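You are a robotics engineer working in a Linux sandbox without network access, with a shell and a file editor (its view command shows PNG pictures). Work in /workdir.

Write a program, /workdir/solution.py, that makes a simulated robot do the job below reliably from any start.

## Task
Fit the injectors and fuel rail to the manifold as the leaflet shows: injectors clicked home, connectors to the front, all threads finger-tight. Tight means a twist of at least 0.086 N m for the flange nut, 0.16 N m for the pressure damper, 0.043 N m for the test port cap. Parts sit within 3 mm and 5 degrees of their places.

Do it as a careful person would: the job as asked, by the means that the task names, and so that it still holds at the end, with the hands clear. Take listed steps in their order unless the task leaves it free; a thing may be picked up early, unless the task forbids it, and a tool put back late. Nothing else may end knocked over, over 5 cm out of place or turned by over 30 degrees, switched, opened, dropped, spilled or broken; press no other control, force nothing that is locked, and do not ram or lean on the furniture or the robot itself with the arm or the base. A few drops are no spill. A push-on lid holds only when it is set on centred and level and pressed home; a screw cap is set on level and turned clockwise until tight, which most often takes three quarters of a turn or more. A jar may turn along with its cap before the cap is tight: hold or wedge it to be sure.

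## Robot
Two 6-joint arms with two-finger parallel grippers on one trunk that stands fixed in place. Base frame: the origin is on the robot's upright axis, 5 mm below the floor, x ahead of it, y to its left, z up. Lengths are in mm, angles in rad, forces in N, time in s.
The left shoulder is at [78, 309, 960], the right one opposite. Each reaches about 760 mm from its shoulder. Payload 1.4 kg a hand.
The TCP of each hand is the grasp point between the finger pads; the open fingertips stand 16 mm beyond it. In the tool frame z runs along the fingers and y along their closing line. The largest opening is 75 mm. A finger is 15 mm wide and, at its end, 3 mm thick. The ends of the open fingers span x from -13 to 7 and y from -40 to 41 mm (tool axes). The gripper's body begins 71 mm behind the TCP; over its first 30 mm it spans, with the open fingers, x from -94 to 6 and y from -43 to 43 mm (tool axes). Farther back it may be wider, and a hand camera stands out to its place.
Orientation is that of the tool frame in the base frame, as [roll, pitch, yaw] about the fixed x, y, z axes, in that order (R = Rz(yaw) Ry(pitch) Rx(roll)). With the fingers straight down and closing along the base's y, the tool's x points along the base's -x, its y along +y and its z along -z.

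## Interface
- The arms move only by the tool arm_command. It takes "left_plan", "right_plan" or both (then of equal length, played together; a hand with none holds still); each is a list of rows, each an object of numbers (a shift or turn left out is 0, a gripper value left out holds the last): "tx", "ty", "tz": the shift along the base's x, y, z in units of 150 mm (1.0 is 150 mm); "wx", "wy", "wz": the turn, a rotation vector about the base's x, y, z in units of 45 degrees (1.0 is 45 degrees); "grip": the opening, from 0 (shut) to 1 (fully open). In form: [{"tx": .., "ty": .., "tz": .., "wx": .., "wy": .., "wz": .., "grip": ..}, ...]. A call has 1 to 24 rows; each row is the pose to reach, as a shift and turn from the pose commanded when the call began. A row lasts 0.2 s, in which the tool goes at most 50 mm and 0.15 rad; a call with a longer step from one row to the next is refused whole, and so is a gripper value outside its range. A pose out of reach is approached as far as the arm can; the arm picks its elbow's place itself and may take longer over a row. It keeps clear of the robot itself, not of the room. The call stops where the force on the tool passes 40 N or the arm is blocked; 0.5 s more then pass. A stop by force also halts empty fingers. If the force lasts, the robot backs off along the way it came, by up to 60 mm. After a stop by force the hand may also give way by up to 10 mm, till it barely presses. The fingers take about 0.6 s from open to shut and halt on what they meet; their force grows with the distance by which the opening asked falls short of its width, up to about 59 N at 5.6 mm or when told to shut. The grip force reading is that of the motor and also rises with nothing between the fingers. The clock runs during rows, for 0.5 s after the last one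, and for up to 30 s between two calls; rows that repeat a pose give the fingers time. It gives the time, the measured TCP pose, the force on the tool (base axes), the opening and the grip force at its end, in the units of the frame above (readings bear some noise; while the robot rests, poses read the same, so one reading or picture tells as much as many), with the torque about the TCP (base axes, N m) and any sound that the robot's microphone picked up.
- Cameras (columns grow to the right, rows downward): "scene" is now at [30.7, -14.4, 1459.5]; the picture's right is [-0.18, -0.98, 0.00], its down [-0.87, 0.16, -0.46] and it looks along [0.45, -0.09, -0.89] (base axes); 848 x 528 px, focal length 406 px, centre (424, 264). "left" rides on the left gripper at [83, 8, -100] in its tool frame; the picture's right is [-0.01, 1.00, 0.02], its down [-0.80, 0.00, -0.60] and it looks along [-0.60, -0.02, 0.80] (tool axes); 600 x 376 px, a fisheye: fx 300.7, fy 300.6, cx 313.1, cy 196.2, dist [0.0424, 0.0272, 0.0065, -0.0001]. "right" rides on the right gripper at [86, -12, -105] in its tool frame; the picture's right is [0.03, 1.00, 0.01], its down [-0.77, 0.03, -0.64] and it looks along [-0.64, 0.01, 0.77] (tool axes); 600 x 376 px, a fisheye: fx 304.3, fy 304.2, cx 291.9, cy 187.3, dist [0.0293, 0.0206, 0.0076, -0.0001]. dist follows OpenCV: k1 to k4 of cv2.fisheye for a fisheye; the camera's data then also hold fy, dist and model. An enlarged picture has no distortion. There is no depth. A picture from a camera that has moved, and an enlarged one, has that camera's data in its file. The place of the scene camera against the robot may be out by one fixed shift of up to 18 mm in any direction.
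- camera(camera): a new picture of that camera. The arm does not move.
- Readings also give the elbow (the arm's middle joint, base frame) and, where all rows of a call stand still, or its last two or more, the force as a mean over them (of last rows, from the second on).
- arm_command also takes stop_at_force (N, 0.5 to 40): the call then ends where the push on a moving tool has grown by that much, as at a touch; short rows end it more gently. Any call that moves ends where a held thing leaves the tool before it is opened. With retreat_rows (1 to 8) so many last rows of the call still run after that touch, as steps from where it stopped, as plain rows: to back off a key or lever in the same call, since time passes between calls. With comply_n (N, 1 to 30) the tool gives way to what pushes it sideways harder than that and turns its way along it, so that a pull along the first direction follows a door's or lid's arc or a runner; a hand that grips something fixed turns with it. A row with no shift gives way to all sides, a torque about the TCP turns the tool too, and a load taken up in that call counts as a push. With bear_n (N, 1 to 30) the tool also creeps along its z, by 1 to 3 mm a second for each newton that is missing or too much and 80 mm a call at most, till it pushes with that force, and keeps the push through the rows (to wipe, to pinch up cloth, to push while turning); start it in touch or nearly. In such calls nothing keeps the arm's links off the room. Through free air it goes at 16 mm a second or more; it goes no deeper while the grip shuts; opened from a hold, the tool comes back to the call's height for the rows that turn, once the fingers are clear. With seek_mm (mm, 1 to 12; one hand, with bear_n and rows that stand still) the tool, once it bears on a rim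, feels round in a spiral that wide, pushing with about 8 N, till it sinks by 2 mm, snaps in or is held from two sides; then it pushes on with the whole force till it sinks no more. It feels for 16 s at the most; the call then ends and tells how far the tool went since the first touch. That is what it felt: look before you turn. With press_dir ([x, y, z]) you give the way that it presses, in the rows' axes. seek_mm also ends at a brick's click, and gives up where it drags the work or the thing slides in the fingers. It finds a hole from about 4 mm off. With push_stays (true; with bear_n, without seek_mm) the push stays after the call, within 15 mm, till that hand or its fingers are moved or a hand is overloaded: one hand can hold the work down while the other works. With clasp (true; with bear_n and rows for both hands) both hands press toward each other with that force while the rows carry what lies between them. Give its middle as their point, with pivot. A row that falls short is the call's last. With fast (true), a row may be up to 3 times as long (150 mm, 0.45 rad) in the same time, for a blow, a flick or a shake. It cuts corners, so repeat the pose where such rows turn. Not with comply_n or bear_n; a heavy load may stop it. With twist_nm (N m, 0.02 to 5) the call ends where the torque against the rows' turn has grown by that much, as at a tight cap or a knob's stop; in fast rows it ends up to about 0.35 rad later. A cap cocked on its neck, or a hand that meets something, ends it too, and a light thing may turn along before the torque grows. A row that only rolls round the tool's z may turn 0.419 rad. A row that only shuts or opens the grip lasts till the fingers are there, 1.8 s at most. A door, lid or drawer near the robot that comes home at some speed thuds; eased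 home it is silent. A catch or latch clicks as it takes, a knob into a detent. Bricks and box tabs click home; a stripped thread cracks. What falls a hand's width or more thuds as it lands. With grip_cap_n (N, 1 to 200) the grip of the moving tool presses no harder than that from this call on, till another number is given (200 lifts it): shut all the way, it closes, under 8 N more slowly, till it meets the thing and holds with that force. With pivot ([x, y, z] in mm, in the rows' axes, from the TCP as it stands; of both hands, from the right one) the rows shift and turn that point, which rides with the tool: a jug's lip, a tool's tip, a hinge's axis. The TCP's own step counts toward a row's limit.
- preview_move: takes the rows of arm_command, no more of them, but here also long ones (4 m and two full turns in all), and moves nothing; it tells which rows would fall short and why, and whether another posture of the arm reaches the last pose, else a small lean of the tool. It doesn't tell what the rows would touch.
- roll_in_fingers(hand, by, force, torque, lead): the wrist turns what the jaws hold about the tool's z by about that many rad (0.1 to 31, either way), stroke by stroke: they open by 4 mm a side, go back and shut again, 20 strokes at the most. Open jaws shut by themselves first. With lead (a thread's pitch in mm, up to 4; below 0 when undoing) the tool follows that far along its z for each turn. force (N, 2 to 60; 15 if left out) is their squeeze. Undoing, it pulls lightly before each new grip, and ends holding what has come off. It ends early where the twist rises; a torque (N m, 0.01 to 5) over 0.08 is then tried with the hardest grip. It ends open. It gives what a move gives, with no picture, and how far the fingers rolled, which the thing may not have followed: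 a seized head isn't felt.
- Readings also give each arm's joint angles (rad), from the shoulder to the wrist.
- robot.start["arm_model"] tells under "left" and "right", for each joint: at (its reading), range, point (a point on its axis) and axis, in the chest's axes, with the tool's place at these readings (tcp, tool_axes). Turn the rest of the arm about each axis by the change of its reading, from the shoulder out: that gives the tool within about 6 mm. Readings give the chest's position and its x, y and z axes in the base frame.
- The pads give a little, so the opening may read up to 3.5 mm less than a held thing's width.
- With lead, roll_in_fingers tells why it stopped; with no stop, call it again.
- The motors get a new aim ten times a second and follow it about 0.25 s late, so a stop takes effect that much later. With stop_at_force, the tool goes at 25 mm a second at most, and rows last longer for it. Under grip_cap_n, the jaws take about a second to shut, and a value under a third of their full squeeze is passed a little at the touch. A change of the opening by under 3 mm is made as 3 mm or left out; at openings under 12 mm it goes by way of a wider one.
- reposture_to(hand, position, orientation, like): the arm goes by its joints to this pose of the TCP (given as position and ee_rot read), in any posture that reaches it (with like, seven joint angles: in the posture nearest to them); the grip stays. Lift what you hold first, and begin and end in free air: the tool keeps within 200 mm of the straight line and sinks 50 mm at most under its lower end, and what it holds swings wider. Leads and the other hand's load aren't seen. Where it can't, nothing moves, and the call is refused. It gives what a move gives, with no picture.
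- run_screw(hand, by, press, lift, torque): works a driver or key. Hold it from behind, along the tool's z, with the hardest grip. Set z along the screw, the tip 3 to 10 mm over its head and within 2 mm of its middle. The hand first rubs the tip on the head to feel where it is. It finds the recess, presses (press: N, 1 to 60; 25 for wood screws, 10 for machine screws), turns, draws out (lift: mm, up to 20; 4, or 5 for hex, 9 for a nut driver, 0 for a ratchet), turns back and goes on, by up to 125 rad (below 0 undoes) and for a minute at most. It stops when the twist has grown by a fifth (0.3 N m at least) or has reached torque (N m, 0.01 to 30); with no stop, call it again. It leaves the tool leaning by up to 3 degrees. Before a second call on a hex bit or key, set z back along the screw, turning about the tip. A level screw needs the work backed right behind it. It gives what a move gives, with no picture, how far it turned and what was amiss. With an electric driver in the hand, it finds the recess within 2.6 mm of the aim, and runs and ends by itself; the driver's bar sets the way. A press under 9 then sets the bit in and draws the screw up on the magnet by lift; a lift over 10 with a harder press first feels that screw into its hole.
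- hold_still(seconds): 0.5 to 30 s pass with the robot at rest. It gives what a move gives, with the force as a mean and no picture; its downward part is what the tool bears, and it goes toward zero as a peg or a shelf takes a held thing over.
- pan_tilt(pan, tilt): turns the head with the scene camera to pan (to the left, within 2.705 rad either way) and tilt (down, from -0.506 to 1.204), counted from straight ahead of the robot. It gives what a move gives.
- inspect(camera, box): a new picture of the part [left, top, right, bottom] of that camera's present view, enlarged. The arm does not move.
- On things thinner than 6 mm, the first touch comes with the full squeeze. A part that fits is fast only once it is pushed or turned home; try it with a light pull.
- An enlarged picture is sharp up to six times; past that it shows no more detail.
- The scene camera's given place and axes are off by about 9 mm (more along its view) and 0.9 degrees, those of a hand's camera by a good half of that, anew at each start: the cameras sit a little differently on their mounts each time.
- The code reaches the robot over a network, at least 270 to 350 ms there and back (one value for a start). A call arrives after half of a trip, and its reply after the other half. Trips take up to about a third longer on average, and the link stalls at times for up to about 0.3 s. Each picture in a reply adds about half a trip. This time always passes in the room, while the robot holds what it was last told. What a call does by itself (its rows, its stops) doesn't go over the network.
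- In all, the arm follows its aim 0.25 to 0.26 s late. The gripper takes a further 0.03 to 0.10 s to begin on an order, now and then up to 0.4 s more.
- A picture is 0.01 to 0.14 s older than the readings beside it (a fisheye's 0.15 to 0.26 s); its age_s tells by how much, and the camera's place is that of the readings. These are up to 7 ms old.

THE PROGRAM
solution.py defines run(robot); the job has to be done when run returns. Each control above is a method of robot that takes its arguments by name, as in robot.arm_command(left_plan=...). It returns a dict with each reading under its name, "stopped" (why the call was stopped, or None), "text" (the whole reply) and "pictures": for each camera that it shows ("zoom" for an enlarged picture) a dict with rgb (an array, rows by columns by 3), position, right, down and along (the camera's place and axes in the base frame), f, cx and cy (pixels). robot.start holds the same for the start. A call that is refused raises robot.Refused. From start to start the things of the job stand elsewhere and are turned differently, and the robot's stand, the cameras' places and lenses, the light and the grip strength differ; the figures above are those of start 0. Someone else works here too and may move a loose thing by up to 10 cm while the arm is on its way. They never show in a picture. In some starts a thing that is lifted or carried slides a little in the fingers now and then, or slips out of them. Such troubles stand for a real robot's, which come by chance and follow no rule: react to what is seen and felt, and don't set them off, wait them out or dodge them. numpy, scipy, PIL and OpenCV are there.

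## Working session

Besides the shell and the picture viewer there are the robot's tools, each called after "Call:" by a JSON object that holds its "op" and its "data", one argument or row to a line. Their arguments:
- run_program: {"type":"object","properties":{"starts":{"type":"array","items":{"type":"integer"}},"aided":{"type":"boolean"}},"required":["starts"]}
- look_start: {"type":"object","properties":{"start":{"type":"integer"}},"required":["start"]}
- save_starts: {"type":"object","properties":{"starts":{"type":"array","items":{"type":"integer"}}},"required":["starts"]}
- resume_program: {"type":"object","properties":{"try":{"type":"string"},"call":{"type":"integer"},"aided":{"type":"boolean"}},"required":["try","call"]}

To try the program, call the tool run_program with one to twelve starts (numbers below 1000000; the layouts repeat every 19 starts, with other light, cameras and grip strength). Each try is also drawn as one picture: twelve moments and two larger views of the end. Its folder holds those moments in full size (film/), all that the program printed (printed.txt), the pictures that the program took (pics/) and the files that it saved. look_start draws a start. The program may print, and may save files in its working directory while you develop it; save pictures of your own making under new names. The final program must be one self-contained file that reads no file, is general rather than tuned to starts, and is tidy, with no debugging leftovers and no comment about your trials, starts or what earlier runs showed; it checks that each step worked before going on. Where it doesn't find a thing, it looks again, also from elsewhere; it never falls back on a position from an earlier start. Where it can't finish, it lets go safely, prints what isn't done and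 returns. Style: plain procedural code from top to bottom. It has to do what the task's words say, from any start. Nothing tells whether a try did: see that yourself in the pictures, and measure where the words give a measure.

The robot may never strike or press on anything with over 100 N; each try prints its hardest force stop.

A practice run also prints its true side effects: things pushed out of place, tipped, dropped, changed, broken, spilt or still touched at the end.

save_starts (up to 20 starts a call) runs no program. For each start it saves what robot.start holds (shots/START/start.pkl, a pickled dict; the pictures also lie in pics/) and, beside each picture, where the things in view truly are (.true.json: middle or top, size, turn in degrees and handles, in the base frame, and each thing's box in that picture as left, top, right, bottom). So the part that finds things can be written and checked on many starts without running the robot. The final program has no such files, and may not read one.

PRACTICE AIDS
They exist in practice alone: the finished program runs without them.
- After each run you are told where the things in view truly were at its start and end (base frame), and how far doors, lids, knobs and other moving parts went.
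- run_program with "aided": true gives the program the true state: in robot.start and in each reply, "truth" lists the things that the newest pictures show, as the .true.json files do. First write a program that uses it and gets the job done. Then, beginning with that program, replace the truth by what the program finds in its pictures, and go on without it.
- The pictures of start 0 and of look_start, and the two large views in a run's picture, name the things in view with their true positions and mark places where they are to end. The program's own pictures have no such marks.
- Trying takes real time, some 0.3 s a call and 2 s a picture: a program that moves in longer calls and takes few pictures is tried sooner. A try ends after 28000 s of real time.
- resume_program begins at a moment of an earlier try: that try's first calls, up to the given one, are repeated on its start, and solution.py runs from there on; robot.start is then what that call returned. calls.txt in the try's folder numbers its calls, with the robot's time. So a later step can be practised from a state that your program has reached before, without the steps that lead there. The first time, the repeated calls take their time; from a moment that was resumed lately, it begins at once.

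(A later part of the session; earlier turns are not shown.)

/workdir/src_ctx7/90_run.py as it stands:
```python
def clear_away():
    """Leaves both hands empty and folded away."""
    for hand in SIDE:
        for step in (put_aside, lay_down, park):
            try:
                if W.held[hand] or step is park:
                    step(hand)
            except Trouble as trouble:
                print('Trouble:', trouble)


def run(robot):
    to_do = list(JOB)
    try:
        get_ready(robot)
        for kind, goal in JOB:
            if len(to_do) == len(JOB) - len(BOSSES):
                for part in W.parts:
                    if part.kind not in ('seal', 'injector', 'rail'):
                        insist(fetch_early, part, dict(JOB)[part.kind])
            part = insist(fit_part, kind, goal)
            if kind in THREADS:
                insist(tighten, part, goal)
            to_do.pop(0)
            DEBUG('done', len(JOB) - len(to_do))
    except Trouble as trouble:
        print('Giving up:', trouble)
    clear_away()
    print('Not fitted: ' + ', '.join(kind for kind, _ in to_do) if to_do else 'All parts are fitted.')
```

```bash
cd /workdir && cat src/10_head.py src/80_handle.py
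```

```text
"""Fits the seals, injectors, spacers, fuel rail, nuts, cap and damper to the manifold.

Lengths are in mm. Places are given in the bench frame: its origin is on the bench under the middle
of the row of bosses, x points to the back of the manifold, y to the left and z up.
"""
from types import SimpleNamespace

import cv2
import numpy as np
from numpy.linalg import inv, norm
from scipy.sparse import csr_matrix
from scipy.sparse.csgraph import dijkstra
from scipy.spatial import ConvexHull, KDTree
from scipy.spatial.transform import Rotation

DEG = np.pi / 180
UP = np.array([0, 0, 1.0])
SIDE = {'left': 1, 'right': -1}
W = SimpleNamespace()  # all that the program knows of the robot and the bench


class Trouble(Exception):
    """A step that did not work."""


# ---------------------------------------------------------------- frames

def unit(v):
    v = np.asarray(v, float)
    return v / (norm(v, axis=-1, keepdims=True) + 1e-12)


def about(axis, angle):
    """The turn about a coordinate axis by an angle, or by each of an array of angles."""
    i, j = (axis + 1) % 3, (axis + 2) % 3
    R = np.zeros(np.shape(angle) + (3, 3))
    R[..., axis, axis] = 1
    R[..., i, i] = R[..., j, j] = np.cos(angle)
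    R[..., j, i] = np.sin(angle)
    R[..., i, j] = -R[..., j, i]
    return R


def rx(angle):
    return about(0, angle)


def ry(angle):
    return about(1, angle)


def rz(angle):
    return about(2, angle)


def frame(p=(0, 0, 0), R=np.eye(3)):
    T = np.zeros(np.broadcast_shapes(np.shape(p)[:-1], np.shape(R)[:-2]) + (4, 4))
    T[..., :3, :3], T[..., :3, 3], T[..., 3, 3] = R, p, 1
    return T


def apply(T, P):
    """Points carried by a frame, or by each of an array of frames."""
    P = np.asarray(P, float)
    return P @ np.swapaxes(T[..., :3, :3], -1, -2) + (T[..., :3, 3] if P.ndim == 1 else T[..., None, :3, 3])


def twist(x, pivot=np.zeros(3)):
    """The motion that shifts pivot by x[:3] and turns about it by x[3:]."""
    R = Rotation.from_rotvec(x[3:]).as_matrix()
    return frame(pivot + np.asarray(x[:3]) - R @ pivot, R)


def untwist(T, pivot=np.zeros(3)):
    return np.r_[apply(T, pivot) - pivot, Rotation.from_matrix(T[:3, :3]).as_rotvec()]


def gap(A, B):
    """Shift and turn that take frame A to frame B."""
    return untwist(B @ inv(A), A[:3, 3])


def raised(T, height):
    return frame(UP * height) @ T


def withdrawn(T, by):
    """A tool's frame, moved in the plane between its fingers, halfway between up and back along them."""
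    return frame(unit(UP - T[..., :3, 2] - T[..., 2:3, 1] * T[..., :3, 1]) * by) @ T


def lean_of(T):
    return np.arccos(np.clip(T[2, 2], -1, 1)) / DEG


def wrap(angle, period=2 * np.pi):
    return (angle + period / 2) % period - period / 2


def heading(v):
    return np.arctan2(v[1], v[0])


# ---------------------------------------------------------------- handling a part

def lose(part, where, why, fallen=True):
    part.T, W.lost_at, W.fallen = None, where, fallen
    raise Trouble(f'the {part.kind} {why}')


def in_sight(hand, part, T):
    return shares_seen(hand, T[None], body_points(part.kind, part.T), scenery(at=middle_of(part)), 1)[0] > 0.45


def look_again(carry):
    """Has a fresh look at a part before it is taken. Tells whether it still stands as the carry was planned for."""
    part, hand, planned = carry.part, carry.hand, carry.part.T @ carry.grip
    if in_sight(hand, part, withdrawn(planned, 35)):
        travel(hand, withdrawn(planned, 35), carry.width)
        take_bearings(hand, middle_of(part))
    else:
        hand = face(body_points(part.kind, part.T), [hand]) or face(body_points(part.kind, part.T))
    lean = 5 if lean_of(part.T) > 4 else 0.4 if on_bench(part) else 1.5
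    if hand and not locate(hand, part, (5, 5, 0.7), lean):
        lose(part, middle_of(part), 'is no longer where it was', lean_of(part.T) > 20)
    change = gap(planned, part.T @ carry.grip)
    before, now = room_for(carry.hand, hand_points(carry.width), np.array([planned, part.T @ carry.grip]), obstacles([part]))
    return norm(change[:3]) < 7 and norm(change[3:]) < 6 * DEG and now > min(before - 1.2, 2) and strain(carry.hand, part.T @ carry.grip) < np.inf


def check_grip(hand):
    part = W.held[hand]
    if opening(hand) < part.width - 4:
        W.held[hand] = None
        lose(part, apply(tool(hand), PAD), 'is not between the fingers')


def bear(hand, force, way=0, **options):
    """Pushes down with a force, or pulls up with one below zero, after a free way of up to so many mm."""
    for _ in range(4):
        before = tool(hand)[2, 3]
        command('arm_command', **{hand + '_plan': [row(np.zeros(6))] * int(5 + way / 2.6)}, bear_n=abs(force), press_dir=[0, 0, -np.sign(force).item()], **options)
        DEBUG('tell', hand, f'bear {force} {options}')
        sunk = before - tool(hand)[2, 3]
        way -= sunk
        if way < 1 or sunk < 1 or push(hand)[2] > force - 1:
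            break
    if W.held[hand]:
        check_grip(hand)


def press(hand, force):
    """Presses straight down, harder and harder up to a force or a click, and lets up. Each joint is asked for as much more as it yields."""
    start, part = read_pose(hand), W.held[hand]
    aim = first = joints(hand)
    here, *near = apply(forward(hand, first + 1e-5 * np.eye(7, 6, -1))[0], PAD)[:, 2]
    yielding = (near - here) / 1e-5 / STIFFNESS
    for _ in range(18):
        more, moved_by = min(3, force - push(hand)[2]), gap(start, read_pose(hand))
        if more < 0.5 or norm(moved_by[:3]) > 35 or norm(moved_by[3:]) > 6 * DEG or (part and part.clicked):
            break
        before, aim = aim, np.clip(aim - more * yielding, *JOINT_RANGE.T)
        if not follow(hand, np.linspace(before, aim, 4)[1:], before):
            return
        DEBUG('tell', hand, 'press')
    follow(hand, np.linspace(aim, first, 9)[1:], aim)
    DEBUG('tell', hand, 'let up')


def tip_height(T, width):
    return apply(T, hand_points(width)[:, :3])[:, 2].min()


def feel_bench(hand):
    """Learns how high a hand is by setting its fingertips on the bench."""
    free = push(hand)[2]
    bear(hand, 4, 9)
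    error, drift, up = tip_height(tool(hand), opening(hand)) + 1.5, drift_of(hand)[:3], tool(hand)[2, :3]
    DEBUG('feel', hand, error, push(hand)[2] - free)
    if abs(error) < 6:
        W.x[drift] -= 0.7 * up * error


def take_hold(carry):
    """Goes down around a part and shuts the hand on it."""
    part, hand = carry.part, carry.hand
    T = part.T @ carry.grip
    part.shunned.append(T)
    if norm(gap(tool(hand), withdrawn(T, 35))[:3]) > 15 or abs(opening(hand) - carry.width) > 3:
        travel(hand, withdrawn(T, 35), carry.width)
        take_bearings(hand, middle_of(part))
    there = glide(hand, withdrawn(T, 12), 2) and glide(hand, T, 1)
    sunk = obstacles([part]) + (0, 0, 0, 0, 0, tip_height(T, carry.width))
    if there and part.kind in LOW and on_bench(part) and not carry.pinch and room_for(hand, hand_points(carry.width), T, sunk) > 0.5:
        feel_bench(hand)
        there = glide(hand, T, 0.8)
    if there and in_sight(hand, part, T) and locate(hand, part, (2.5, 2.5, 0.25), 1, 0.25) and norm(gap(tool(hand), part.T @ carry.grip)[:3]) > 1.5:
        there = glide(hand, frame((part.T @ carry.grip)[:3, 3], T[:3, :3]), 0.8)
    if not there:
        glide(hand, withdrawn(T, 35), 5)
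        raise Trouble(f'the hand was stopped short of the {part.kind}')
    set_jaws(hand, 0, 25 if carry.pinch and part.kind != 'rail' else FORCES[part.kind])
    DEBUG('tell', hand, 'shut')
    least, most = (carry.width - 14, carry.width) if carry.pinch else GRIPPED[part.kind]
    if not least < opening(hand) < most:
        set_jaws(hand, carry.width)
        glide(hand, withdrawn(T, 35), 5)
        raise Trouble(f'the fingers did not get a proper hold of the {part.kind}')
    part.in_hand = inv(tool(hand)) @ part.T
    if not carry.pinch:  # the jaws set it square and centre it
        axis = part.in_hand[:3, 2]
        part.in_hand = twist(np.r_[0, 0, 0, np.cross(axis, unit(axis * (1, 0, 1)))], PAD) @ part.in_hand
        part.in_hand[1, 3] = 0
    part.T, part.gripped, part.width, part.carry, W.held[hand] = None, part.in_hand, opening(hand), carry, part


def lift(hand, height):
    free = glide(hand, raised(tool(hand), height), 5)
    check_grip(hand)
    if not free:
        raise Trouble(f'the {W.held[hand].kind} does not come up')
    W.held[hand].clicked = False


def draw_clear(hand):
    """Takes the held part out sideways from under anything that overhangs it."""
    shifts = grid_of_frames(range(-40, 41, 8), range(-40, 41, 8), [0])
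    room = room_for(hand, carried_points(hand, opening(hand)), shifts @ tool(hand), obstacles())
    shift = shifts[np.argmax(np.minimum(room, 3) - norm(shifts[:, :3, 3], axis=1) / 20)]
    if shift[:3, 3].any():
        glide(hand, shift @ tool(hand), 3)


def squared(kind, T, place):
    """A part's pose at a place; a round one keeps the turn that it has at T."""
    return place if kind in ('injector', 'rail') else frame(place[:3, 3], rz(heading(T[:3, 0])))


def sits_at(kind, T, place, mm, degrees, over=0):
    """Whether a part at T is within so many mm and degrees of a place, or of a point up to so far over it."""
    error = gap(squared(kind, T, place), T)
    error[2] -= np.clip(error[2], 0, over)
    return norm(error[:3]) < mm and norm(error[3:]) < degrees * DEG


def line_up(hand, place):
    """Brings the held part upright over a place, by sight, coming down a little with each correction."""
    part = W.held[hand]
    for k in range(7):
        check_grip(hand)
        take_bearings(hand, place[:3, 3])
        if not locate_in_hand(hand) and part.kind != 'seal':
            raise Trouble(f'the {part.kind} sits badly in the fingers')
        wanted = raised(squared(part.kind, held_pose(hand), place), HOVER[part.kind])
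        error = gap(held_pose(hand), wanted)
        DEBUG('hover', error)
        if norm(error[:2]) < 0.6 + 0.2 * k and abs(error[2]) < 8 and norm(error[3:]) < (0.35 if part.kind == 'rail' else 1.1) * (1 + k / 6) * DEG:
            return
        if not glide(hand, raised(wanted, max(0, 5 - 2.5 * k)) @ inv(part.in_hand), 0.7):
            break
    lift(hand, 15)
    raise Trouble(f'the {part.kind} could not be lined up')


def lower(hand, place):
    """Lowers the held part to a place, and feels for the way in if it stops short. Tells whether it is down."""
    kind = W.held[hand].kind
    force = 10 if kind == 'rail' else 5
    bear(hand, force, max(0, held_pose(hand)[2, 3] - place[2, 3]))
    for short in (0, 1.2) if kind == 'seal' else (1.8,):
        if held_pose(hand)[2, 3] > place[2, 3] + short and place[2, 3] > 0:
            bear(hand, force + 1, seek_mm=3)
    return place[2, 3] == 0 or held_pose(hand)[2, 3] < place[2, 3] + 2.5


def stroke(hand, start, seat, angle, rise=0.0, step=0.13, **options):
    """Turns a hand from the pose start about the upright through a seat. Tells whether nothing stopped it."""
    shares = np.linspace(0, 1, int(np.ceil(abs(angle) / step - 0.2)) + 1)[1:]
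    return follow(hand, [joints_for(hand, twist(np.r_[0, 0, rise, 0, 0, angle] * share, seat[:3, 3]) @ start) for share in shares], **options)


def start_thread(hand, seat):
    """Sets the held part on its thread and gives it a first turn. Tells whether it holds against a light pull."""
    bear(hand, 4, max(0, held_pose(hand)[2, 3] - seat[2, 3]))
    if held_pose(hand)[2, 3] > seat[2, 3] + HOVER[W.held[hand].kind] - 5.5:
        bear(hand, 4, seek_mm=2)
    start = tool(hand)
    stroke(hand, start, seat, -120 * DEG, bear_n=3, press_dir=[0, 0, -1])
    DEBUG('tell', hand, 'first stroke')
    before = tool(hand)
    bear(hand, -3)
    if tool(hand)[2, 3] < before[2, 3] + 2.5:
        return True
    glide(hand, raised(before, 12), 3)
    stroke(hand, tool(hand), seat, wrap(heading(start[:3, 1]) - heading(before[:3, 1])))
    return False


def set_down(hand, place, threaded=False):
    """Takes the held part to a place; one that is nearly there is only set straight."""
    part, settle = W.held[hand], start_thread if threaded else lower
    if sits_at(part.kind, held_pose(hand), place, 3, 25, HOVER[part.kind] - 3):
        straight = raised(squared(part.kind, held_pose(hand), place), held_pose(hand)[2, 3] - place[2, 3])
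        if glide(hand, straight @ inv(part.in_hand), 1) and settle(hand, place):
            return
    lift(hand, 25)
    if part.kind == 'rail':
        draw_clear(hand)
    travel(hand, raised(place @ inv(part.in_hand), HOVER[part.kind] + 10))
    if part.carry.pinch:
        glide(hand, raised(place @ inv(part.in_hand), 10))
        bear(hand, 3, 14)
        return
    for _ in range(3):
        line_up(hand, place)
        if settle(hand, place):
            return
        lift(hand, place[2, 3] + HOVER[part.kind] + 10 - held_pose(hand)[2, 3])
    raise Trouble(f'the {part.kind} does not go into its place')


def let_go(hand, place):
    """Opens a hand, draws it up and sees how the part stands."""
    part, T = W.held[hand], held_pose(hand)
    if part.kind != 'seal':
        bear(hand, 1)
    W.held[hand] = None
    set_jaws(hand, part.carry.width)
    if part.carry.pinch:
        glide(hand, withdrawn(tool(hand), 30), 4)
        find_again(part, place)
    else:
        part.T = raised(squared(part.kind, T, place), max(0, T[2, 3] - place[2, 3]) * (place[2, 3] > 0))
        glide(hand, raised(part.T @ inv(part.in_hand), 22), 4)
        look_over(hand, part)


def find_again(part, T):
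    """Looks for a part that has been left at about T, any way up."""
    part.T = None
    look_closely(part, T, True)
    if part.T is None:
        lose(part, middle_of(part, T), 'is not where it was left')


def look_over(hand, part):
    take_bearings(hand, middle_of(part))
    mm, lean = ((4, 4, 0.7), 0.4 if lean_of(part.T) < 20 else 5) if on_bench(part) else (2, 5 if part.kind == 'seal' else 2)
    if not locate(hand, part, mm, lean, 0.5):
        lose(part, middle_of(part), 'did not stay where it was put')
    DEBUG('check', part)


def put_aside(hand):
    """Puts the held part down at a resting place near by."""
    part, things = W.held[hand], obstacles()
    place = part.carry.place
    if not part.carry.pinch:
        places = resting_places(part, things)
        poses = np.array(places)[:, None] @ frame(R=rz(AZIMUTHS))
        cost = pose_costs(poses @ inv(part.in_hand), part.kind, part.carry.width, things, HOVER[part.kind] + 10, -3)[list(SIDE).index(hand)]
        cost += [free_turns(part.kind, place, things) for place in places] + norm(poses[..., :3, 3] - tool(hand)[:3, 3], axis=-1) / 300
        cost += 3 * (norm(poses[..., :2, 3] - place[:2, 3], axis=-1) < 5)
        if cost.min() == np.inf:
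            raise Trouble(f'there is nowhere to put the {part.kind}')
        place = poses[np.unravel_index(cost.argmin(), cost.shape)]
    set_down(hand, place)
    let_go(hand, place)


def next_push(carry):
    """The poses at which the held injector begins and ends its next push."""
    things, options = obstacles([carry.nudged]), np.reshape(pushes(carry.nudged, carry.end), (-1, 1, 2, 4, 4))
    poses = options @ frame(R=rz(AZIMUTHS))[:, None]
    cost = pose_costs(poses @ inv(carry.part.in_hand), 'injector', 14, things, 33, -3)[list(SIDE).index(carry.hand)].max(-1)
    cost += np.reshape([0.4 * k + free_turns('injector', start, things) + free_turns('injector', end, things) for k, (start, end) in enumerate(options[:, 0])], cost.shape)
    if not np.any(cost < np.inf):
        raise Trouble(f'the {carry.nudged.kind} cannot be pushed on')
    return poses[np.unravel_index(cost.argmin(), cost.shape)]


def nudge(carry):
    """Pushes a part out of its corner, bit by bit, with the held injector, and puts the injector back."""
    hand, pusher, part = carry.hand, carry.part, carry.nudged
    lift(hand, 25)
    for _ in range(12):
        start, end = next_push(carry)
        travel(hand, raised(start @ inv(pusher.in_hand), 33))
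        line_up(hand, start)
        if glide(hand, start @ inv(pusher.in_hand), 1):
            follow(hand, [joints_for(hand, (start + share * (end - start)) @ inv(pusher.in_hand)) for share in np.linspace(0, 1, 12)[1:]])
            DEBUG('tell', hand, 'nudged')
        lift(hand, 33)
        find_again(part, frame(0.8 * (end - start)[:3, 3]) @ part.T)
        if norm(middle_of(part)[:2] - carry.end[:2]) < 15 or abs(part.T[2, 2]) < 0.9:
            break
    put_aside(hand)


def lay_down(hand):
    """Lays the held part on the open bench, whichever way up it is."""
    part, T = W.held[hand], tool(hand)
    points = carried_points(hand, opening(hand))
    poses = OPEN_BENCH[:, None] @ frame(R=rz(AZIMUTHS)) @ frame(UP * (15 + T[2, 3] - apply(T, points[:, :3])[:, 2].min()), T[:3, :3])
    cost = strain(hand, poses) - room_for(hand, points, poses, obstacles())
    travel(hand, poses[np.unravel_index(cost.argmin(), cost.shape)])
    bear(hand, 3, 25)
    set_jaws(hand, opening(hand) + 14)
    W.held[hand] = None
    glide(hand, withdrawn(tool(hand), 35), 5)
    lose(part, apply(tool(hand), PAD), 'had to be laid down')
```

```bash
cd /workdir && cat src/85_fit.py src/90_run.py
```

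```text
# ---------------------------------------------------------------- the steps of the job

def bring(parts, goal, straight=True):
    """Takes the handiest of some parts to a goal, or only out into the open, and gives the carry that did it."""
    for _ in range(8):
        carry = plan_next(parts, goal, straight)
        parts = [carry.nudged or carry.part]
        if not look_again(carry):
            continue
        take_hold(carry)
        if carry.nudged:
            nudge(carry)
            continue
        set_down(carry.hand, carry.place, carry.final and carry.part.kind in THREADS)
        carry.part.shunned = []
        if not carry.final:
            let_go(carry.hand, carry.place)
        if carry.final or not straight:
            return carry
    raise Trouble(f'the {parts[0].kind} did not get to its place')


def click_home(hand):
    press(hand, 32)
    if not W.held[hand].clicked:
        raise Trouble('the injector did not click')


def look_for(kind, goal):
    """Looks for the parts of a kind that have got lost: at their goal if they were last near it, where the bench has changed, then all about."""
    if missing(kind) and W.fallen and norm(W.lost_at[:2] - goal[:2, 3]) < 60:
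        part, hand = missing(kind)[0], face(body_points(kind, goal))
        for height in np.arange(0, HOVER[kind] - 4, 4) if hand else []:
            part.T = raised(goal, height)
            if locate(hand, part, (1, 1, 2), 4, least=0.42):
                break
            part.T = None
    if missing(kind) and W.fallen:
        search_changes(missing(kind)[0])
    if missing(kind):
        survey(W.lost_at, W.fallen)
        W.fallen = True


def fit_part(kind, goal):
    """Fits a part of a kind, and gives it."""
    look_for(kind, goal)
    parts = [part for part in W.parts if part.kind == kind and part.T is not None and not part.home]
    if not parts:
        raise Trouble(f'no {kind} is to be found')
    carry = bring(parts, goal)
    part = carry.part
    if kind == 'injector':
        click_home(carry.hand)
    let_go(carry.hand, goal)
    if kind not in THREADS and not sits_at(kind, part.T, goal, 3, 5 if kind == 'seal' else 3.5):
        raise Trouble(f'the {kind} does not sit right')
    part.home = True
    return part


def fetch_early(part, goal):
    """Brings a part out into the open if it would be hard to take once the assembly has grown."""
    look_for(part.kind, goal)
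    if part.T is not None:
        assembly = [SimpleNamespace(kind=kind, T=T) for kind, T in JOB[:[kind for kind, _ in JOB].index(part.kind)]]
        alone, now, later = (grip_costs(part.kind, part.T, things).min() for things in (None, obstacles([part]), obstacles([part], assembly)))
        if later > min(now, alone + 2) + 0.8:
            bring([part], goal, False)


def tighten(part, seat):
    """Runs a started part down its thread, stroke by stroke, till it no longer follows the fingers."""
    kind, (pitch, limit) = part.kind, THREADS[part.kind]
    costs = stroke_costs(kind, seat, obstacles([part]))
    long, side, hold, tilt, azimuth = np.unravel_index(costs.argmin(), costs.shape)
    hand, grip, width, span = list(SIDE)[side], grips(kind)[hold, tilt, azimuth], HOLDS[kind][hold][2], (120 + 60 * long) * DEG

    def pose(angle):
        return frame((*seat[:2, 3], max(seat[2, 3], part.T[2, 3])), rz(-angle)) @ grip

    def reached():
        return span / 2 - wrap(heading(tool(hand)[:3, 1]) - heading(pose(span / 2)[:3, 1]))

    travel(hand, raised(pose(0), 20), width)
    stops = 0
    for count in range(40):
        if count % 3 == 0 or stops:
            take_bearings(hand, seat[:3, 3])
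            part.T = frame((*seat[:2, 3], part.T[2, 3]), rz(heading(part.T[:3, 0])))
            if not locate(hand, part, (0.15, 0.15, 2), 0.2):
                raise Trouble(f'the {kind} is not to be seen on its thread')
            DEBUG('check', part)
        begin = wrap(AZIMUTHS[azimuth] - heading(part.T[:3, 0]) - 22 * DEG, 60 * DEG) + 22 * DEG if kind == 'nut' else 0
        glide(hand, pose(begin), 1.2)
        set_jaws(hand, 0, FORCES[kind])
        if opening(hand) < GRIPPED[kind][0]:
            raise Trouble(f'the fingers missed the {kind}')
        begin = reached()
        stopped = not stroke(hand, pose(begin), seat, begin - span, (begin - span) * pitch / (2 * np.pi), twist_nm=limit)
        turned = reached() - begin
        DEBUG('tell', hand, f'stroke {count} from {begin / DEG:.0f} turned {turned / DEG:.0f}')
        part.T = twist(np.r_[0, 0, -turned * pitch / (2 * np.pi), 0, 0, -turned], seat[:3, 3]) @ part.T
        if stopped and part.T[2, 3] > seat[2, 3] + 2:
            stopped, limit = False, 1.15 * limit
        stops = (stops + 1 if turned < 35 * DEG else 1) if stopped else 0
        if stops >= 2:  # the wrist eases back after a stop on twist, so the last turn is made without one
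            stroke(hand, tool(hand), seat, -25 * DEG, step=0.07)
            DEBUG('tell', hand, 'finish')
        set_jaws(hand, width)
        if stops >= 2:
            glide(hand, raised(tool(hand), 25), 5)
            return
        stroke(hand, pose(reached()), seat, reached())
    raise Trouble(f'the {kind} does not get tight')


def free_hands():
    """After a trouble, puts down what the hands hold."""
    for hand in SIDE:
        try:
            if W.held[hand]:
                check_grip(hand)
                put_aside(hand)
        except Trouble as trouble:
            print('Trouble:', trouble)
            DEBUG('trouble', trouble)
        if W.held[hand]:
            lay_down(hand)
        if W.reading[hand + '_grip_force'] > 3:
            set_jaws(hand, opening(hand) + 10)


def insist(step, *arguments):
    """Does a step, anew after each trouble."""
    for _ in range(6):
        try:
            free_hands()
            return step(*arguments)
        except Trouble as trouble:
            print('Trouble:', trouble)
            DEBUG('trouble', trouble)
    raise Trouble('a step went wrong too often')


def get_ready(robot):
    """Finds the bench, learns the arms' errors and looks for the parts."""
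    W.robot, W.reading, W.lenses = robot, robot.start, dict(robot.start['pictures'])
    W.head = stated_pose(W.lenses['scene'])
    W.mounts = {hand: inv(read_pose(hand)) @ stated_pose(W.lenses[hand]) for hand in SIDE}
    W.x, W.P = np.r_[450, 0, 743, np.zeros(7), ARM_MEAN, ARM_MEAN], np.diag(STATE_SPREAD ** 2)
    W.parts = [SimpleNamespace(kind=kind, T=None, home=False, clicked=False, shunned=[]) for kind, _ in JOB]
    W.held, W.slack = dict.fromkeys(SIDE), dict.fromkeys(SIDE, 0)
    W.leaflet, W.lost_at, W.fallen, W.random = frame((240, 0, 0)), MIDDLE, False, np.random.default_rng(0)
    for hand in SIDE:
        park(hand)
    find_manifold()
    W.leaflet = find_leaflet({**W.lenses['scene'], 'T': eye('scene')})
    W.hands = [hand for hand in SIDE if calibrate(hand)]
    if not W.hands:
        raise Trouble('neither hand gets a view of the manifold')
    survey(MIDDLE)


def undertake(step, *arguments):
    """Insists on a step in which a part may get lost, with a picture of how things were before it."""
    W.before = insist(overview)
    return insist(step, *arguments)


def clear_away():
    """Leaves both hands empty and folded away."""
    for hand in SIDE:
        try:
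            insist(park, hand)
        except Trouble:
            print(f'The {hand} arm could not be folded away.')


def run(robot):
    to_do = list(JOB)
    try:
        get_ready(robot)
        for kind, goal in JOB:
            if len(to_do) == len(JOB) - len(BOSSES):
                for part in W.parts:
                    if part.kind not in ('seal', 'injector', 'rail'):
                        undertake(fetch_early, part, dict(JOB)[part.kind])
            part = undertake(fit_part, kind, goal)
            if kind in THREADS:
                insist(tighten, part, goal)
            to_do.pop(0)
            DEBUG('done', len(JOB) - len(to_do))
    except Trouble as trouble:
        print('Giving up:', trouble)
    clear_away()
    print('Not fitted: ' + ', '.join(kind for kind, _ in to_do) if to_do else 'All parts are fitted.')
```

```bash
cd /workdir && cat src/70_plan.py
```

```text
# ---------------------------------------------------------------- choosing grips

AZIMUTHS = np.arange(36) * 10 * DEG
WAYS = rz(AZIMUTHS)[:, :, 0]
TILTS = np.r_[-44:-30:6, -24:16:8, 16:65:4] * DEG
TOOL_AXES = rz(AZIMUTHS) @ ry(-TILTS)[:, None] @ DOWN
# The holds of each kind: how far up the part the fingertips end, how far from the fingers' flat edge its axis runs,
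# the opening to come with, and what the hold costs.
HOLDS = {'seal': [(5, 4.5, 33, 0), (6, 4, 28, 0.4)],
         'injector': [(55.5, 4.5, 27, 0), (55.5, 4.5, 21, 0.3)],
         'spacer': [(11, 4.5, 30, 0), (16, 4, 25, 0.4)],
         'nut': [(3.6, 4.5, 27, 0), (3.6, 4, 23, 0.4)],
         'cap': [(5.5, 4.5, 26, 0), (8, 4, 21, 0.4)],
         'damper': [(17, 4.5, 51, 0), (25, 4, 44, 0.6)],
         'rail': [(18, 4.5 + y, width, (y / 40) ** 2 + price) for y in range(-50, 51, 10) for width, price in ((36, 0), (29, 0.4))]}
GRIPPED = {'seal': (14, 23), 'injector': (10.5, 14.7), 'spacer': (16.3, 19.5), 'nut': (11, 15.2), 'cap': (12.5, 15.5), 'damper': (32.5, 40),
           'rail': (19, 23.5)}  # the openings at which a part is properly held
FORCES = {'seal': 45, 'injector': 200, 'spacer': 40, 'nut': 40, 'cap': 40, 'damper': 200, 'rail': 200}
# What an azimuth costs: a nut is best held by its flats, an injector with its connector toward the camera, the rail only across.
BY_AZIMUTH = {'nut': np.resize([0, 0.5, 1.5, 2.5, 1.5, 0.5], 36), 'injector': np.clip(0.3 + np.cos(AZIMUTHS), 0, 1),
              'rail': np.where(np.arange(36) % 18 == 9, 0, np.inf)}
HOVER = {'seal': 8, 'injector': 23, 'spacer': 45, 'rail': 20, 'nut': 14, 'cap': 13, 'damper': 14}  # how far over its place a part is lined up
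THREADS = {'nut': (1.25, 0.15), 'cap': (1.0, 0.11), 'damper': (1.5, 0.22)}  # pitch, and the twist that tells of the seat
# Where along its axis a part can be pinched, and its radius there.
WAISTS = {'seal': [(3, 11), (9, 11)], 'injector': [(27, 10.6), (60, 7)], 'spacer': [(3, 9.4), (12.5, 9.4), (22, 9.4)], 'nut': [(1.5, 8.6), (8, 7.4)],
          'cap': [(3, 7.4), (13, 7.4)], 'damper': [(5, 11.9), (22, 19.6), (32, 19)], 'rail': [(24.5, 11)]}
OPEN_BENCH = grid_of_frames((-150, -100, -50, 5, 60), np.arange(-440, 441, 40), [0])


def grips(kind):
    """The tool's frames in a part's frame, by hold, tilt and azimuth."""
    frames = np.array([frame(-TOOL_AXES @ (7 - edge, 0, PAD[2]), TOOL_AXES) for _, edge, _, _ in HOLDS[kind]])
    frames[..., 2, 3] += np.array(HOLDS[kind])[:, :1, None] - apply(frames, [(7, 0, 16), (-3, 0, 16)])[..., 2].min(-1)
    return frames


def pose_costs(T, kind, width, things, lift, least=-1.5):
    """For each hand, the cost of the poses T, which it comes to from above and lifts straight up from, with at least so much room."""
    ways = [(T, width), (raised(T, lift), width), (withdrawn(T, 14), width), (withdrawn(T, 35), width), (T, min(width, GRIPPED[kind][0] + 2))]
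    lean, tilt = np.arcsin(np.clip(T[..., 2, 1], -1, 1)), np.arccos(np.clip(-T[..., 2, 2], -1, 1))
    cost = np.array([np.max([strain(hand, way) for way, _ in ways[:4]], axis=0) + (0 if hand in W.hands else np.inf) for hand in SIDE])
    most = 1.4 if kind == 'rail' else 0.5
    cost += np.where(abs(lean) < most, 2 * (lean / most) ** 2 + tilt ** 2 + (tilt > 0.93), np.inf)
    for way, opened in ways if things is not None else []:
        reached, room = (cost < np.inf).any(0), np.zeros(cost.shape)
        room[:, reached] = clearance(hand_points(opened), way[reached], things)
        for k, hand in enumerate(SIDE):
            room[k, reached] = np.minimum(room[k, reached], clearance(WRIST, wrist_frame(hand, way[reached]), things))
        cost += np.where(room > least, np.maximum(0, 1 - room / 4) ** 2 / 2 + np.maximum(0, -room), np.inf)
    return cost


def grip_costs(kind, T, things, lift=25):
    """The costs of holding a part at T among things, by hand, hold, tilt and azimuth."""
    extra = BY_AZIMUTH.get(kind, np.zeros(36))
    cost = np.zeros((2, len(HOLDS[kind])) + TOOL_AXES.shape[:2]) + extra
    for k, (G, (_, _, width, price)) in enumerate(zip(grips(kind), HOLDS[kind])):
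        cost[:, k][..., extra < np.inf] += pose_costs(T @ G[:, extra < np.inf], kind, width, things, lift) + price
    return cost


def stroke_costs(kind, seat, things):
    """The costs of clockwise strokes of a third and of half a turn, by the grip that they begin with."""
    cost = grip_costs(kind, seat, things, 22) - BY_AZIMUTH.get(kind, 0)
    return np.array([np.max([np.roll(cost, k, -1) for k in range(steps + 1)], axis=0) + 18 / steps - 1 for steps in (12, 18)])


def goal_costs(kind, goal, things):
    """The costs of the grips with which a part is fitted."""
    return stroke_costs(kind, goal, things).min(0) if kind in THREADS else grip_costs(kind, goal, things, max(22, HOVER[kind] + 10))


def best_carry(part, source, target, place, onward):
    """The cheapest grip that suits both ends of a carry; onward is the further cost of each turn about its axis that the part may arrive with."""
    total = np.array([source + np.roll(target, -turn, -1) + onward[turn] for turn in range(36)])
    turn, hand, hold, tilt, azimuth = np.unravel_index(total.argmin(), total.shape)
    return SimpleNamespace(part=part, cost=total.min(), hand=list(SIDE)[hand], grip=grips(part.kind)[hold, tilt, azimuth],
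                           width=HOLDS[part.kind][hold][2], place=place @ frame(R=rz(AZIMUTHS[turn])), final=False, pinch=False, nudged=None)


def resting_places(part, things):
    """Where a part can be put down, to be taken again with another grip."""
    if part.kind == 'rail':
        return [frame(RAIL_STAND)]
    if part.kind == 'injector':
        places = [(x, y, 5) for x, y in RACK_HOLES] + [(0, y, INJECTOR_HOME + 1) for y in BOSSES]
        others = [other.T[:3, 3] for other in W.parts if other.kind == 'injector' and other is not part and other.T is not None]
        return [frame(place) for place in places if all(norm(other - place) > 20 for other in others)]
    return list(OPEN_BENCH[room_beside(part.kind, OPEN_BENCH, things) > 18])


def room_beside(kind, T, things):
    """The room that things and the edge leave a part on the bench, at each of the poses T."""
    posts = np.array(POSTS[kind])[:, :4]
    inward = apply(T, posts[:, :3])[..., 0].min(-1) - BENCH_EDGE - 10
    return np.minimum(inward, clearance(posts, frame(UP * 60, np.diag([1, 1, 0])) @ T, things + (0, 0, 0, 0, 0, 60)))


def free_turns(kind, place, things):
    """No cost for each turn about its axis with which a part has room at a place, an infinite one for the others."""
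    if kind != 'injector':
        return np.where((AZIMUTHS == 0) | (kind != 'rail'), 0, np.inf)
    return np.where(clearance(np.array([(22, 0, 47, 9.0)]), place @ frame(R=rz(AZIMUTHS)), things) > 2, 0, np.inf)


def shunning(part, T):
    """The further cost of the poses T for being like those in which a part has been tried in vain."""
    return sum(2 * (np.einsum('...ij,ij', T[..., :3, :3], tried[:3, :3]) > 2.8) for tried in part.shunned)


def plan_carry(part, goal, target, straight=True):
    """The first carry of the cheapest way of a part to its goal, where its grips cost target: straight there, or by a resting place."""
    kind, things = part.kind, obstacles([part])
    source = grip_costs(kind, part.T, things)
    cramped = on_bench(part) and source.min() > grip_costs(kind, part.T, things[:0]).min() + 2
    source += shunning(part, part.T @ grips(kind))
    arrival = np.where(straight & ((AZIMUTHS == 0) | (kind not in ('injector', 'rail'))), 0, np.inf)
    best = best_carry(part, source, target, goal, arrival)
    best.final = True
    ending = target if kind == 'injector' else target.min(-1, keepdims=True)

    def by_way_of(place, among):
        there = grip_costs(kind, place, among)
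        onward = np.array([(np.roll(there, -turn, -1) + ending).min() for turn in range(36)])
        return best_carry(part, source, there, place, np.minimum(onward, 12) + 1.5 + free_turns(kind, place, things))

    if best.cost > source.min() + target.min() + 1.8:
        for least, place in sorted(((by_way_of(place, None).cost, place) for place in resting_places(part, things)), key=lambda entry: entry[0])[:14]:
            if least + 0.2 < best.cost:
                best = min(best, by_way_of(place, things), key=lambda carry: carry.cost)
    best.cramped = cramped
    return best


def best_pinches(part, things, waist, tilts):
    """Each hand's cheapest pinch of a part at a waist, with its tilt in a range; the hand may lean sideways too."""
    point, width, square = apply(part.T, UP * waist[0]), 2 * waist[1] + 7, part.kind == 'rail'
    lean = 0.9 if square else 0.49
    low, high = np.array([(-np.pi, -lean, tilts[0], 2, 3), (np.pi, lean, tilts[1], 6, 9)])  # azimuth, lean, tilt, and the bite from edge and tip
    X = W.random.uniform(low, high, (20000, 5))
    for scatter in (0.04, 0.02, 0.01, 0):
        T = frame(point, rz(X[:, 0]) @ rx(X[:, 1]) @ ry(-X[:, 2]) @ DOWN) @ frame(np.c_[X[:, 3] - 7, 0 * X[:, 3], X[:, 4] - 16])
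        closing = abs(T[:, :3, 1] @ part.T[:3, :3])
        across = np.flatnonzero(closing[:, ::2].max(1) > 0.995 if square else closing[:, 2] < (1 if part.T[2, 2] > 0.9 else 0.12))[:2000]
        X, T = X[across], T[across]
        fingers = apply(inv(part.T) @ T, hand_points(width)[:330 if square else 120, :3])
        own = np.min([(fingers @ planes[:, :3].T + planes[:, 3]).max(-1).min(-1) for planes, _, _ in SHAPES[part.kind]['solids']], axis=0)
        cost = pose_costs(T, part.kind, width, things, 25, -8) + 5 / X[:, 3] + 10 / X[:, 4] + np.maximum(0, 2 - own) + shunning(part, T)
        kept = X[np.argsort(cost)[:, :10].ravel()]
        X = np.r_[kept, np.clip(np.repeat(kept, 30, 0) + W.random.normal(size=(600, 5)) * scatter * (3, 2, 2, 30, 40), low, high)]
    return [SimpleNamespace(part=part, cost=costs.min(), hand=hand, grip=inv(part.T) @ T[costs.argmin()], width=width, final=False, pinch=True, nudged=None)
            for hand, costs in zip(SIDE, cost) if costs.min() < np.inf]


def landings(carry, things, hinge, leans):
    """Random poses on the open bench for a pinched part, rolled about a hinge to each of some leans (or not, for nan), and their costs."""
    part, hinge = carry.part, unit(hinge * (1, 1, 0))
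    rolls = np.nan_to_num(leans * DEG - np.arctan2(np.cross(UP, part.T[:3, 2]) @ hinge, part.T[2, 2]))
    R = rz(W.random.choice(AZIMUTHS, len(leans))) @ Rotation.from_rotvec(np.outer(rolls, hinge)).as_matrix() @ part.T[:3, :3]
    poses = grounded(part.kind, W.random.choice(OPEN_BENCH, len(leans)) @ frame(-R[:, :, 2] * SIZES[part.kind][1] / 2, R))
    cost = pose_costs(poses @ carry.grip, part.kind, carry.width, things, 25, -4)[list(SIDE).index(carry.hand)]
    return poses, cost + np.where(room_beside(part.kind, poses, things) > 18, norm(poses[:, :3, 3] - part.T[:3, 3], axis=1) / 300, np.inf)


def land_round(carry, things):
    """Gives the pinch of a round part the place where it ends, with the part rolled toward upright if that can be done."""
    part, lean = carry.part, lean_of(carry.part.T)
    leans = W.random.choice([np.nan] * 2 + ([] if lean < 20 or part.kind == 'injector' else [0, 0, 12, -12, 24, -24, 90, -90, 105, -105]), 1500)
    poses, cost = landings(carry, things, (part.T @ carry.grip)[:3, 1], leans)
    leans = abs(np.nan_to_num(leans, nan=lean))
    cost += np.minimum(leans, 30) / 8 + (leans > 20) * np.maximum(0, -poses[:, 0, 3] / 50)
    onward = leans / 9 * (leans > 30)
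    for k in np.flatnonzero((abs(leans - 80) < 50) & (cost < cost.min() + 2.5))[:30]:
        onward[k] = min(onward[k], 2 + grip_costs(part.kind, poses[k], things).min())
    carry.place, carry.cost = poses[np.argmin(cost + onward)], carry.cost + np.min(cost + onward)
    return carry


def land_rail(carry, things, target):
    """Gives the pinch of the rail the place where it ends: about upright or, from upside down, on its side. Its grips at its goal cost target."""
    leans = W.random.choice([0, 12, -12, -22] + [-120] * int(lean_of(carry.part.T) > 135), 8000)
    poses, cost = landings(carry, things, carry.part.T[:3, 1], leans)
    cost, onward = cost + abs(leans) / 8, 12 - poses[:, 1, 1]
    for k in np.argsort(cost)[:30]:
        onward[k] = min(onward[k], 1 + (grip_costs('rail', poses[k] @ frame(R=ry(-leans[k] * DEG)), None) + target).min())
    carry.place, carry.cost = poses[np.argmin(cost + onward)], carry.cost + np.min(cost + onward)
    return carry


def plan_shifts(part, target):
    """The carries that take a part by a pinch from a cramped place, or from a pose that no proper grip suits."""
    things, waists, upward = obstacles([part]), WAISTS[part.kind], part.T[2, 2]
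    if part.kind == 'rail':
        return [land_rail(carry, things, target) for tilts in ((-0.3, 0.1), (0, 0.3), (0.2, 0.6)) for carry in best_pinches(part, things, waists[0], tilts)]
    return [land_round(carry, things)
            for waist in (waists[-1:] if upward > 0.9 else waists[:1] if upward < -0.9 else waists)
            for tilts in ([(-0.8, 1.1)] if upward > 0.9 or part.kind == 'injector' else [(-0.8, -0.5), (-0.5, 0.85), (0.85, 1.1)])
            for carry in best_pinches(part, things, waist, tilts)]


def way_out(part):
    """The point, straight across the bench from a cramped part, that is the least trouble to push it to and take it from."""
    things, best = obstacles([part]), (np.inf, part.T[:3, 3])
    poses = frame(np.arange(20, 201, 20)[:, None, None] * WAYS) @ part.T
    for T in poses[np.logical_and.accumulate(room_beside(part.kind, poses, things) > -1)]:
        far = norm(T[:3, 3] - part.T[:3, 3]) / 40
        if far + grip_costs(part.kind, T, None).min() < best[0]:
            best = min(best, (far + grip_costs(part.kind, T, things).min(), T[:3, 3]), key=lambda entry: entry[0])
    return best[1]


def pushes(part, end):
    """The poses at which an injector begins and ends each of the pushes that take a part toward a point, the straightest first."""
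    things, aim = obstacles([part]), WAYS @ unit(end - part.T[:3, 3])
    starts = frame(middle_of(part) * (1, 1, 0.85) - WAYS * (SIZES[part.kind][0] + 8))
    free = (clearance(np.array([(0, 0, 3, 5), (0, 0, 30, 13.0)]), starts, things) > 0) & (room_beside(part.kind, frame(25 * WAYS) @ part.T, things) > -3)
    return [(starts[k], frame(30 * WAYS[k]) @ starts[k]) for k in np.argsort(-aim) if free[k] and aim[k] > 0.5]


def plan_nudges(part):
    """The carries of an injector whose nozzle, reaching deeper than the fingers do, is to push a part out of a corner."""
    things, end = obstacles([part]), way_out(part)
    pushers = [other for other in W.parts if other.kind == 'injector' and other.T is not None and not other.home]
    for start, _ in pushes(part, end)[:3] if lean_of(part.T) < 20 else []:
        stages = [frame(share * (end - part.T[:3, 3])) @ start for share in (0, 0.5, 1)]
        target, turns = (np.max([costs('injector', T, things) for T in stages], axis=0) for costs in (grip_costs, free_turns))
        for pusher in pushers:
            carry = best_carry(pusher, grip_costs('injector', pusher.T, obstacles([pusher])), target, start, turns + 7)
            carry.nudged, carry.end = part, end
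            yield carry


def plan_next(parts, goal, straight):
    """The next carry that takes one of some parts toward a goal, or, unless it is to go there straight, into the open."""
    def cheapest(carries):
        return min(carries, key=lambda carry: carry.cost)

    there = [part for part in parts if norm(part.T[:2, 3] - goal[:2, 3]) < 25]
    target = goal_costs(parts[0].kind, goal, obstacles(parts))
    carry = first = cheapest(plan_carry(part, goal, target, straight) for part in there or parts)
    if first.cramped or carry.cost > 12:
        carry = cheapest([carry, *plan_shifts(first.part, target)])
    if first.cramped and carry.cost > 11:
        carry = cheapest([carry, *plan_nudges(first.part)])
    DEBUG('carry', carry)
    if carry.cost == np.inf:
        raise Trouble(f'there is no grip for the {carry.part.kind}')
    return carry
```

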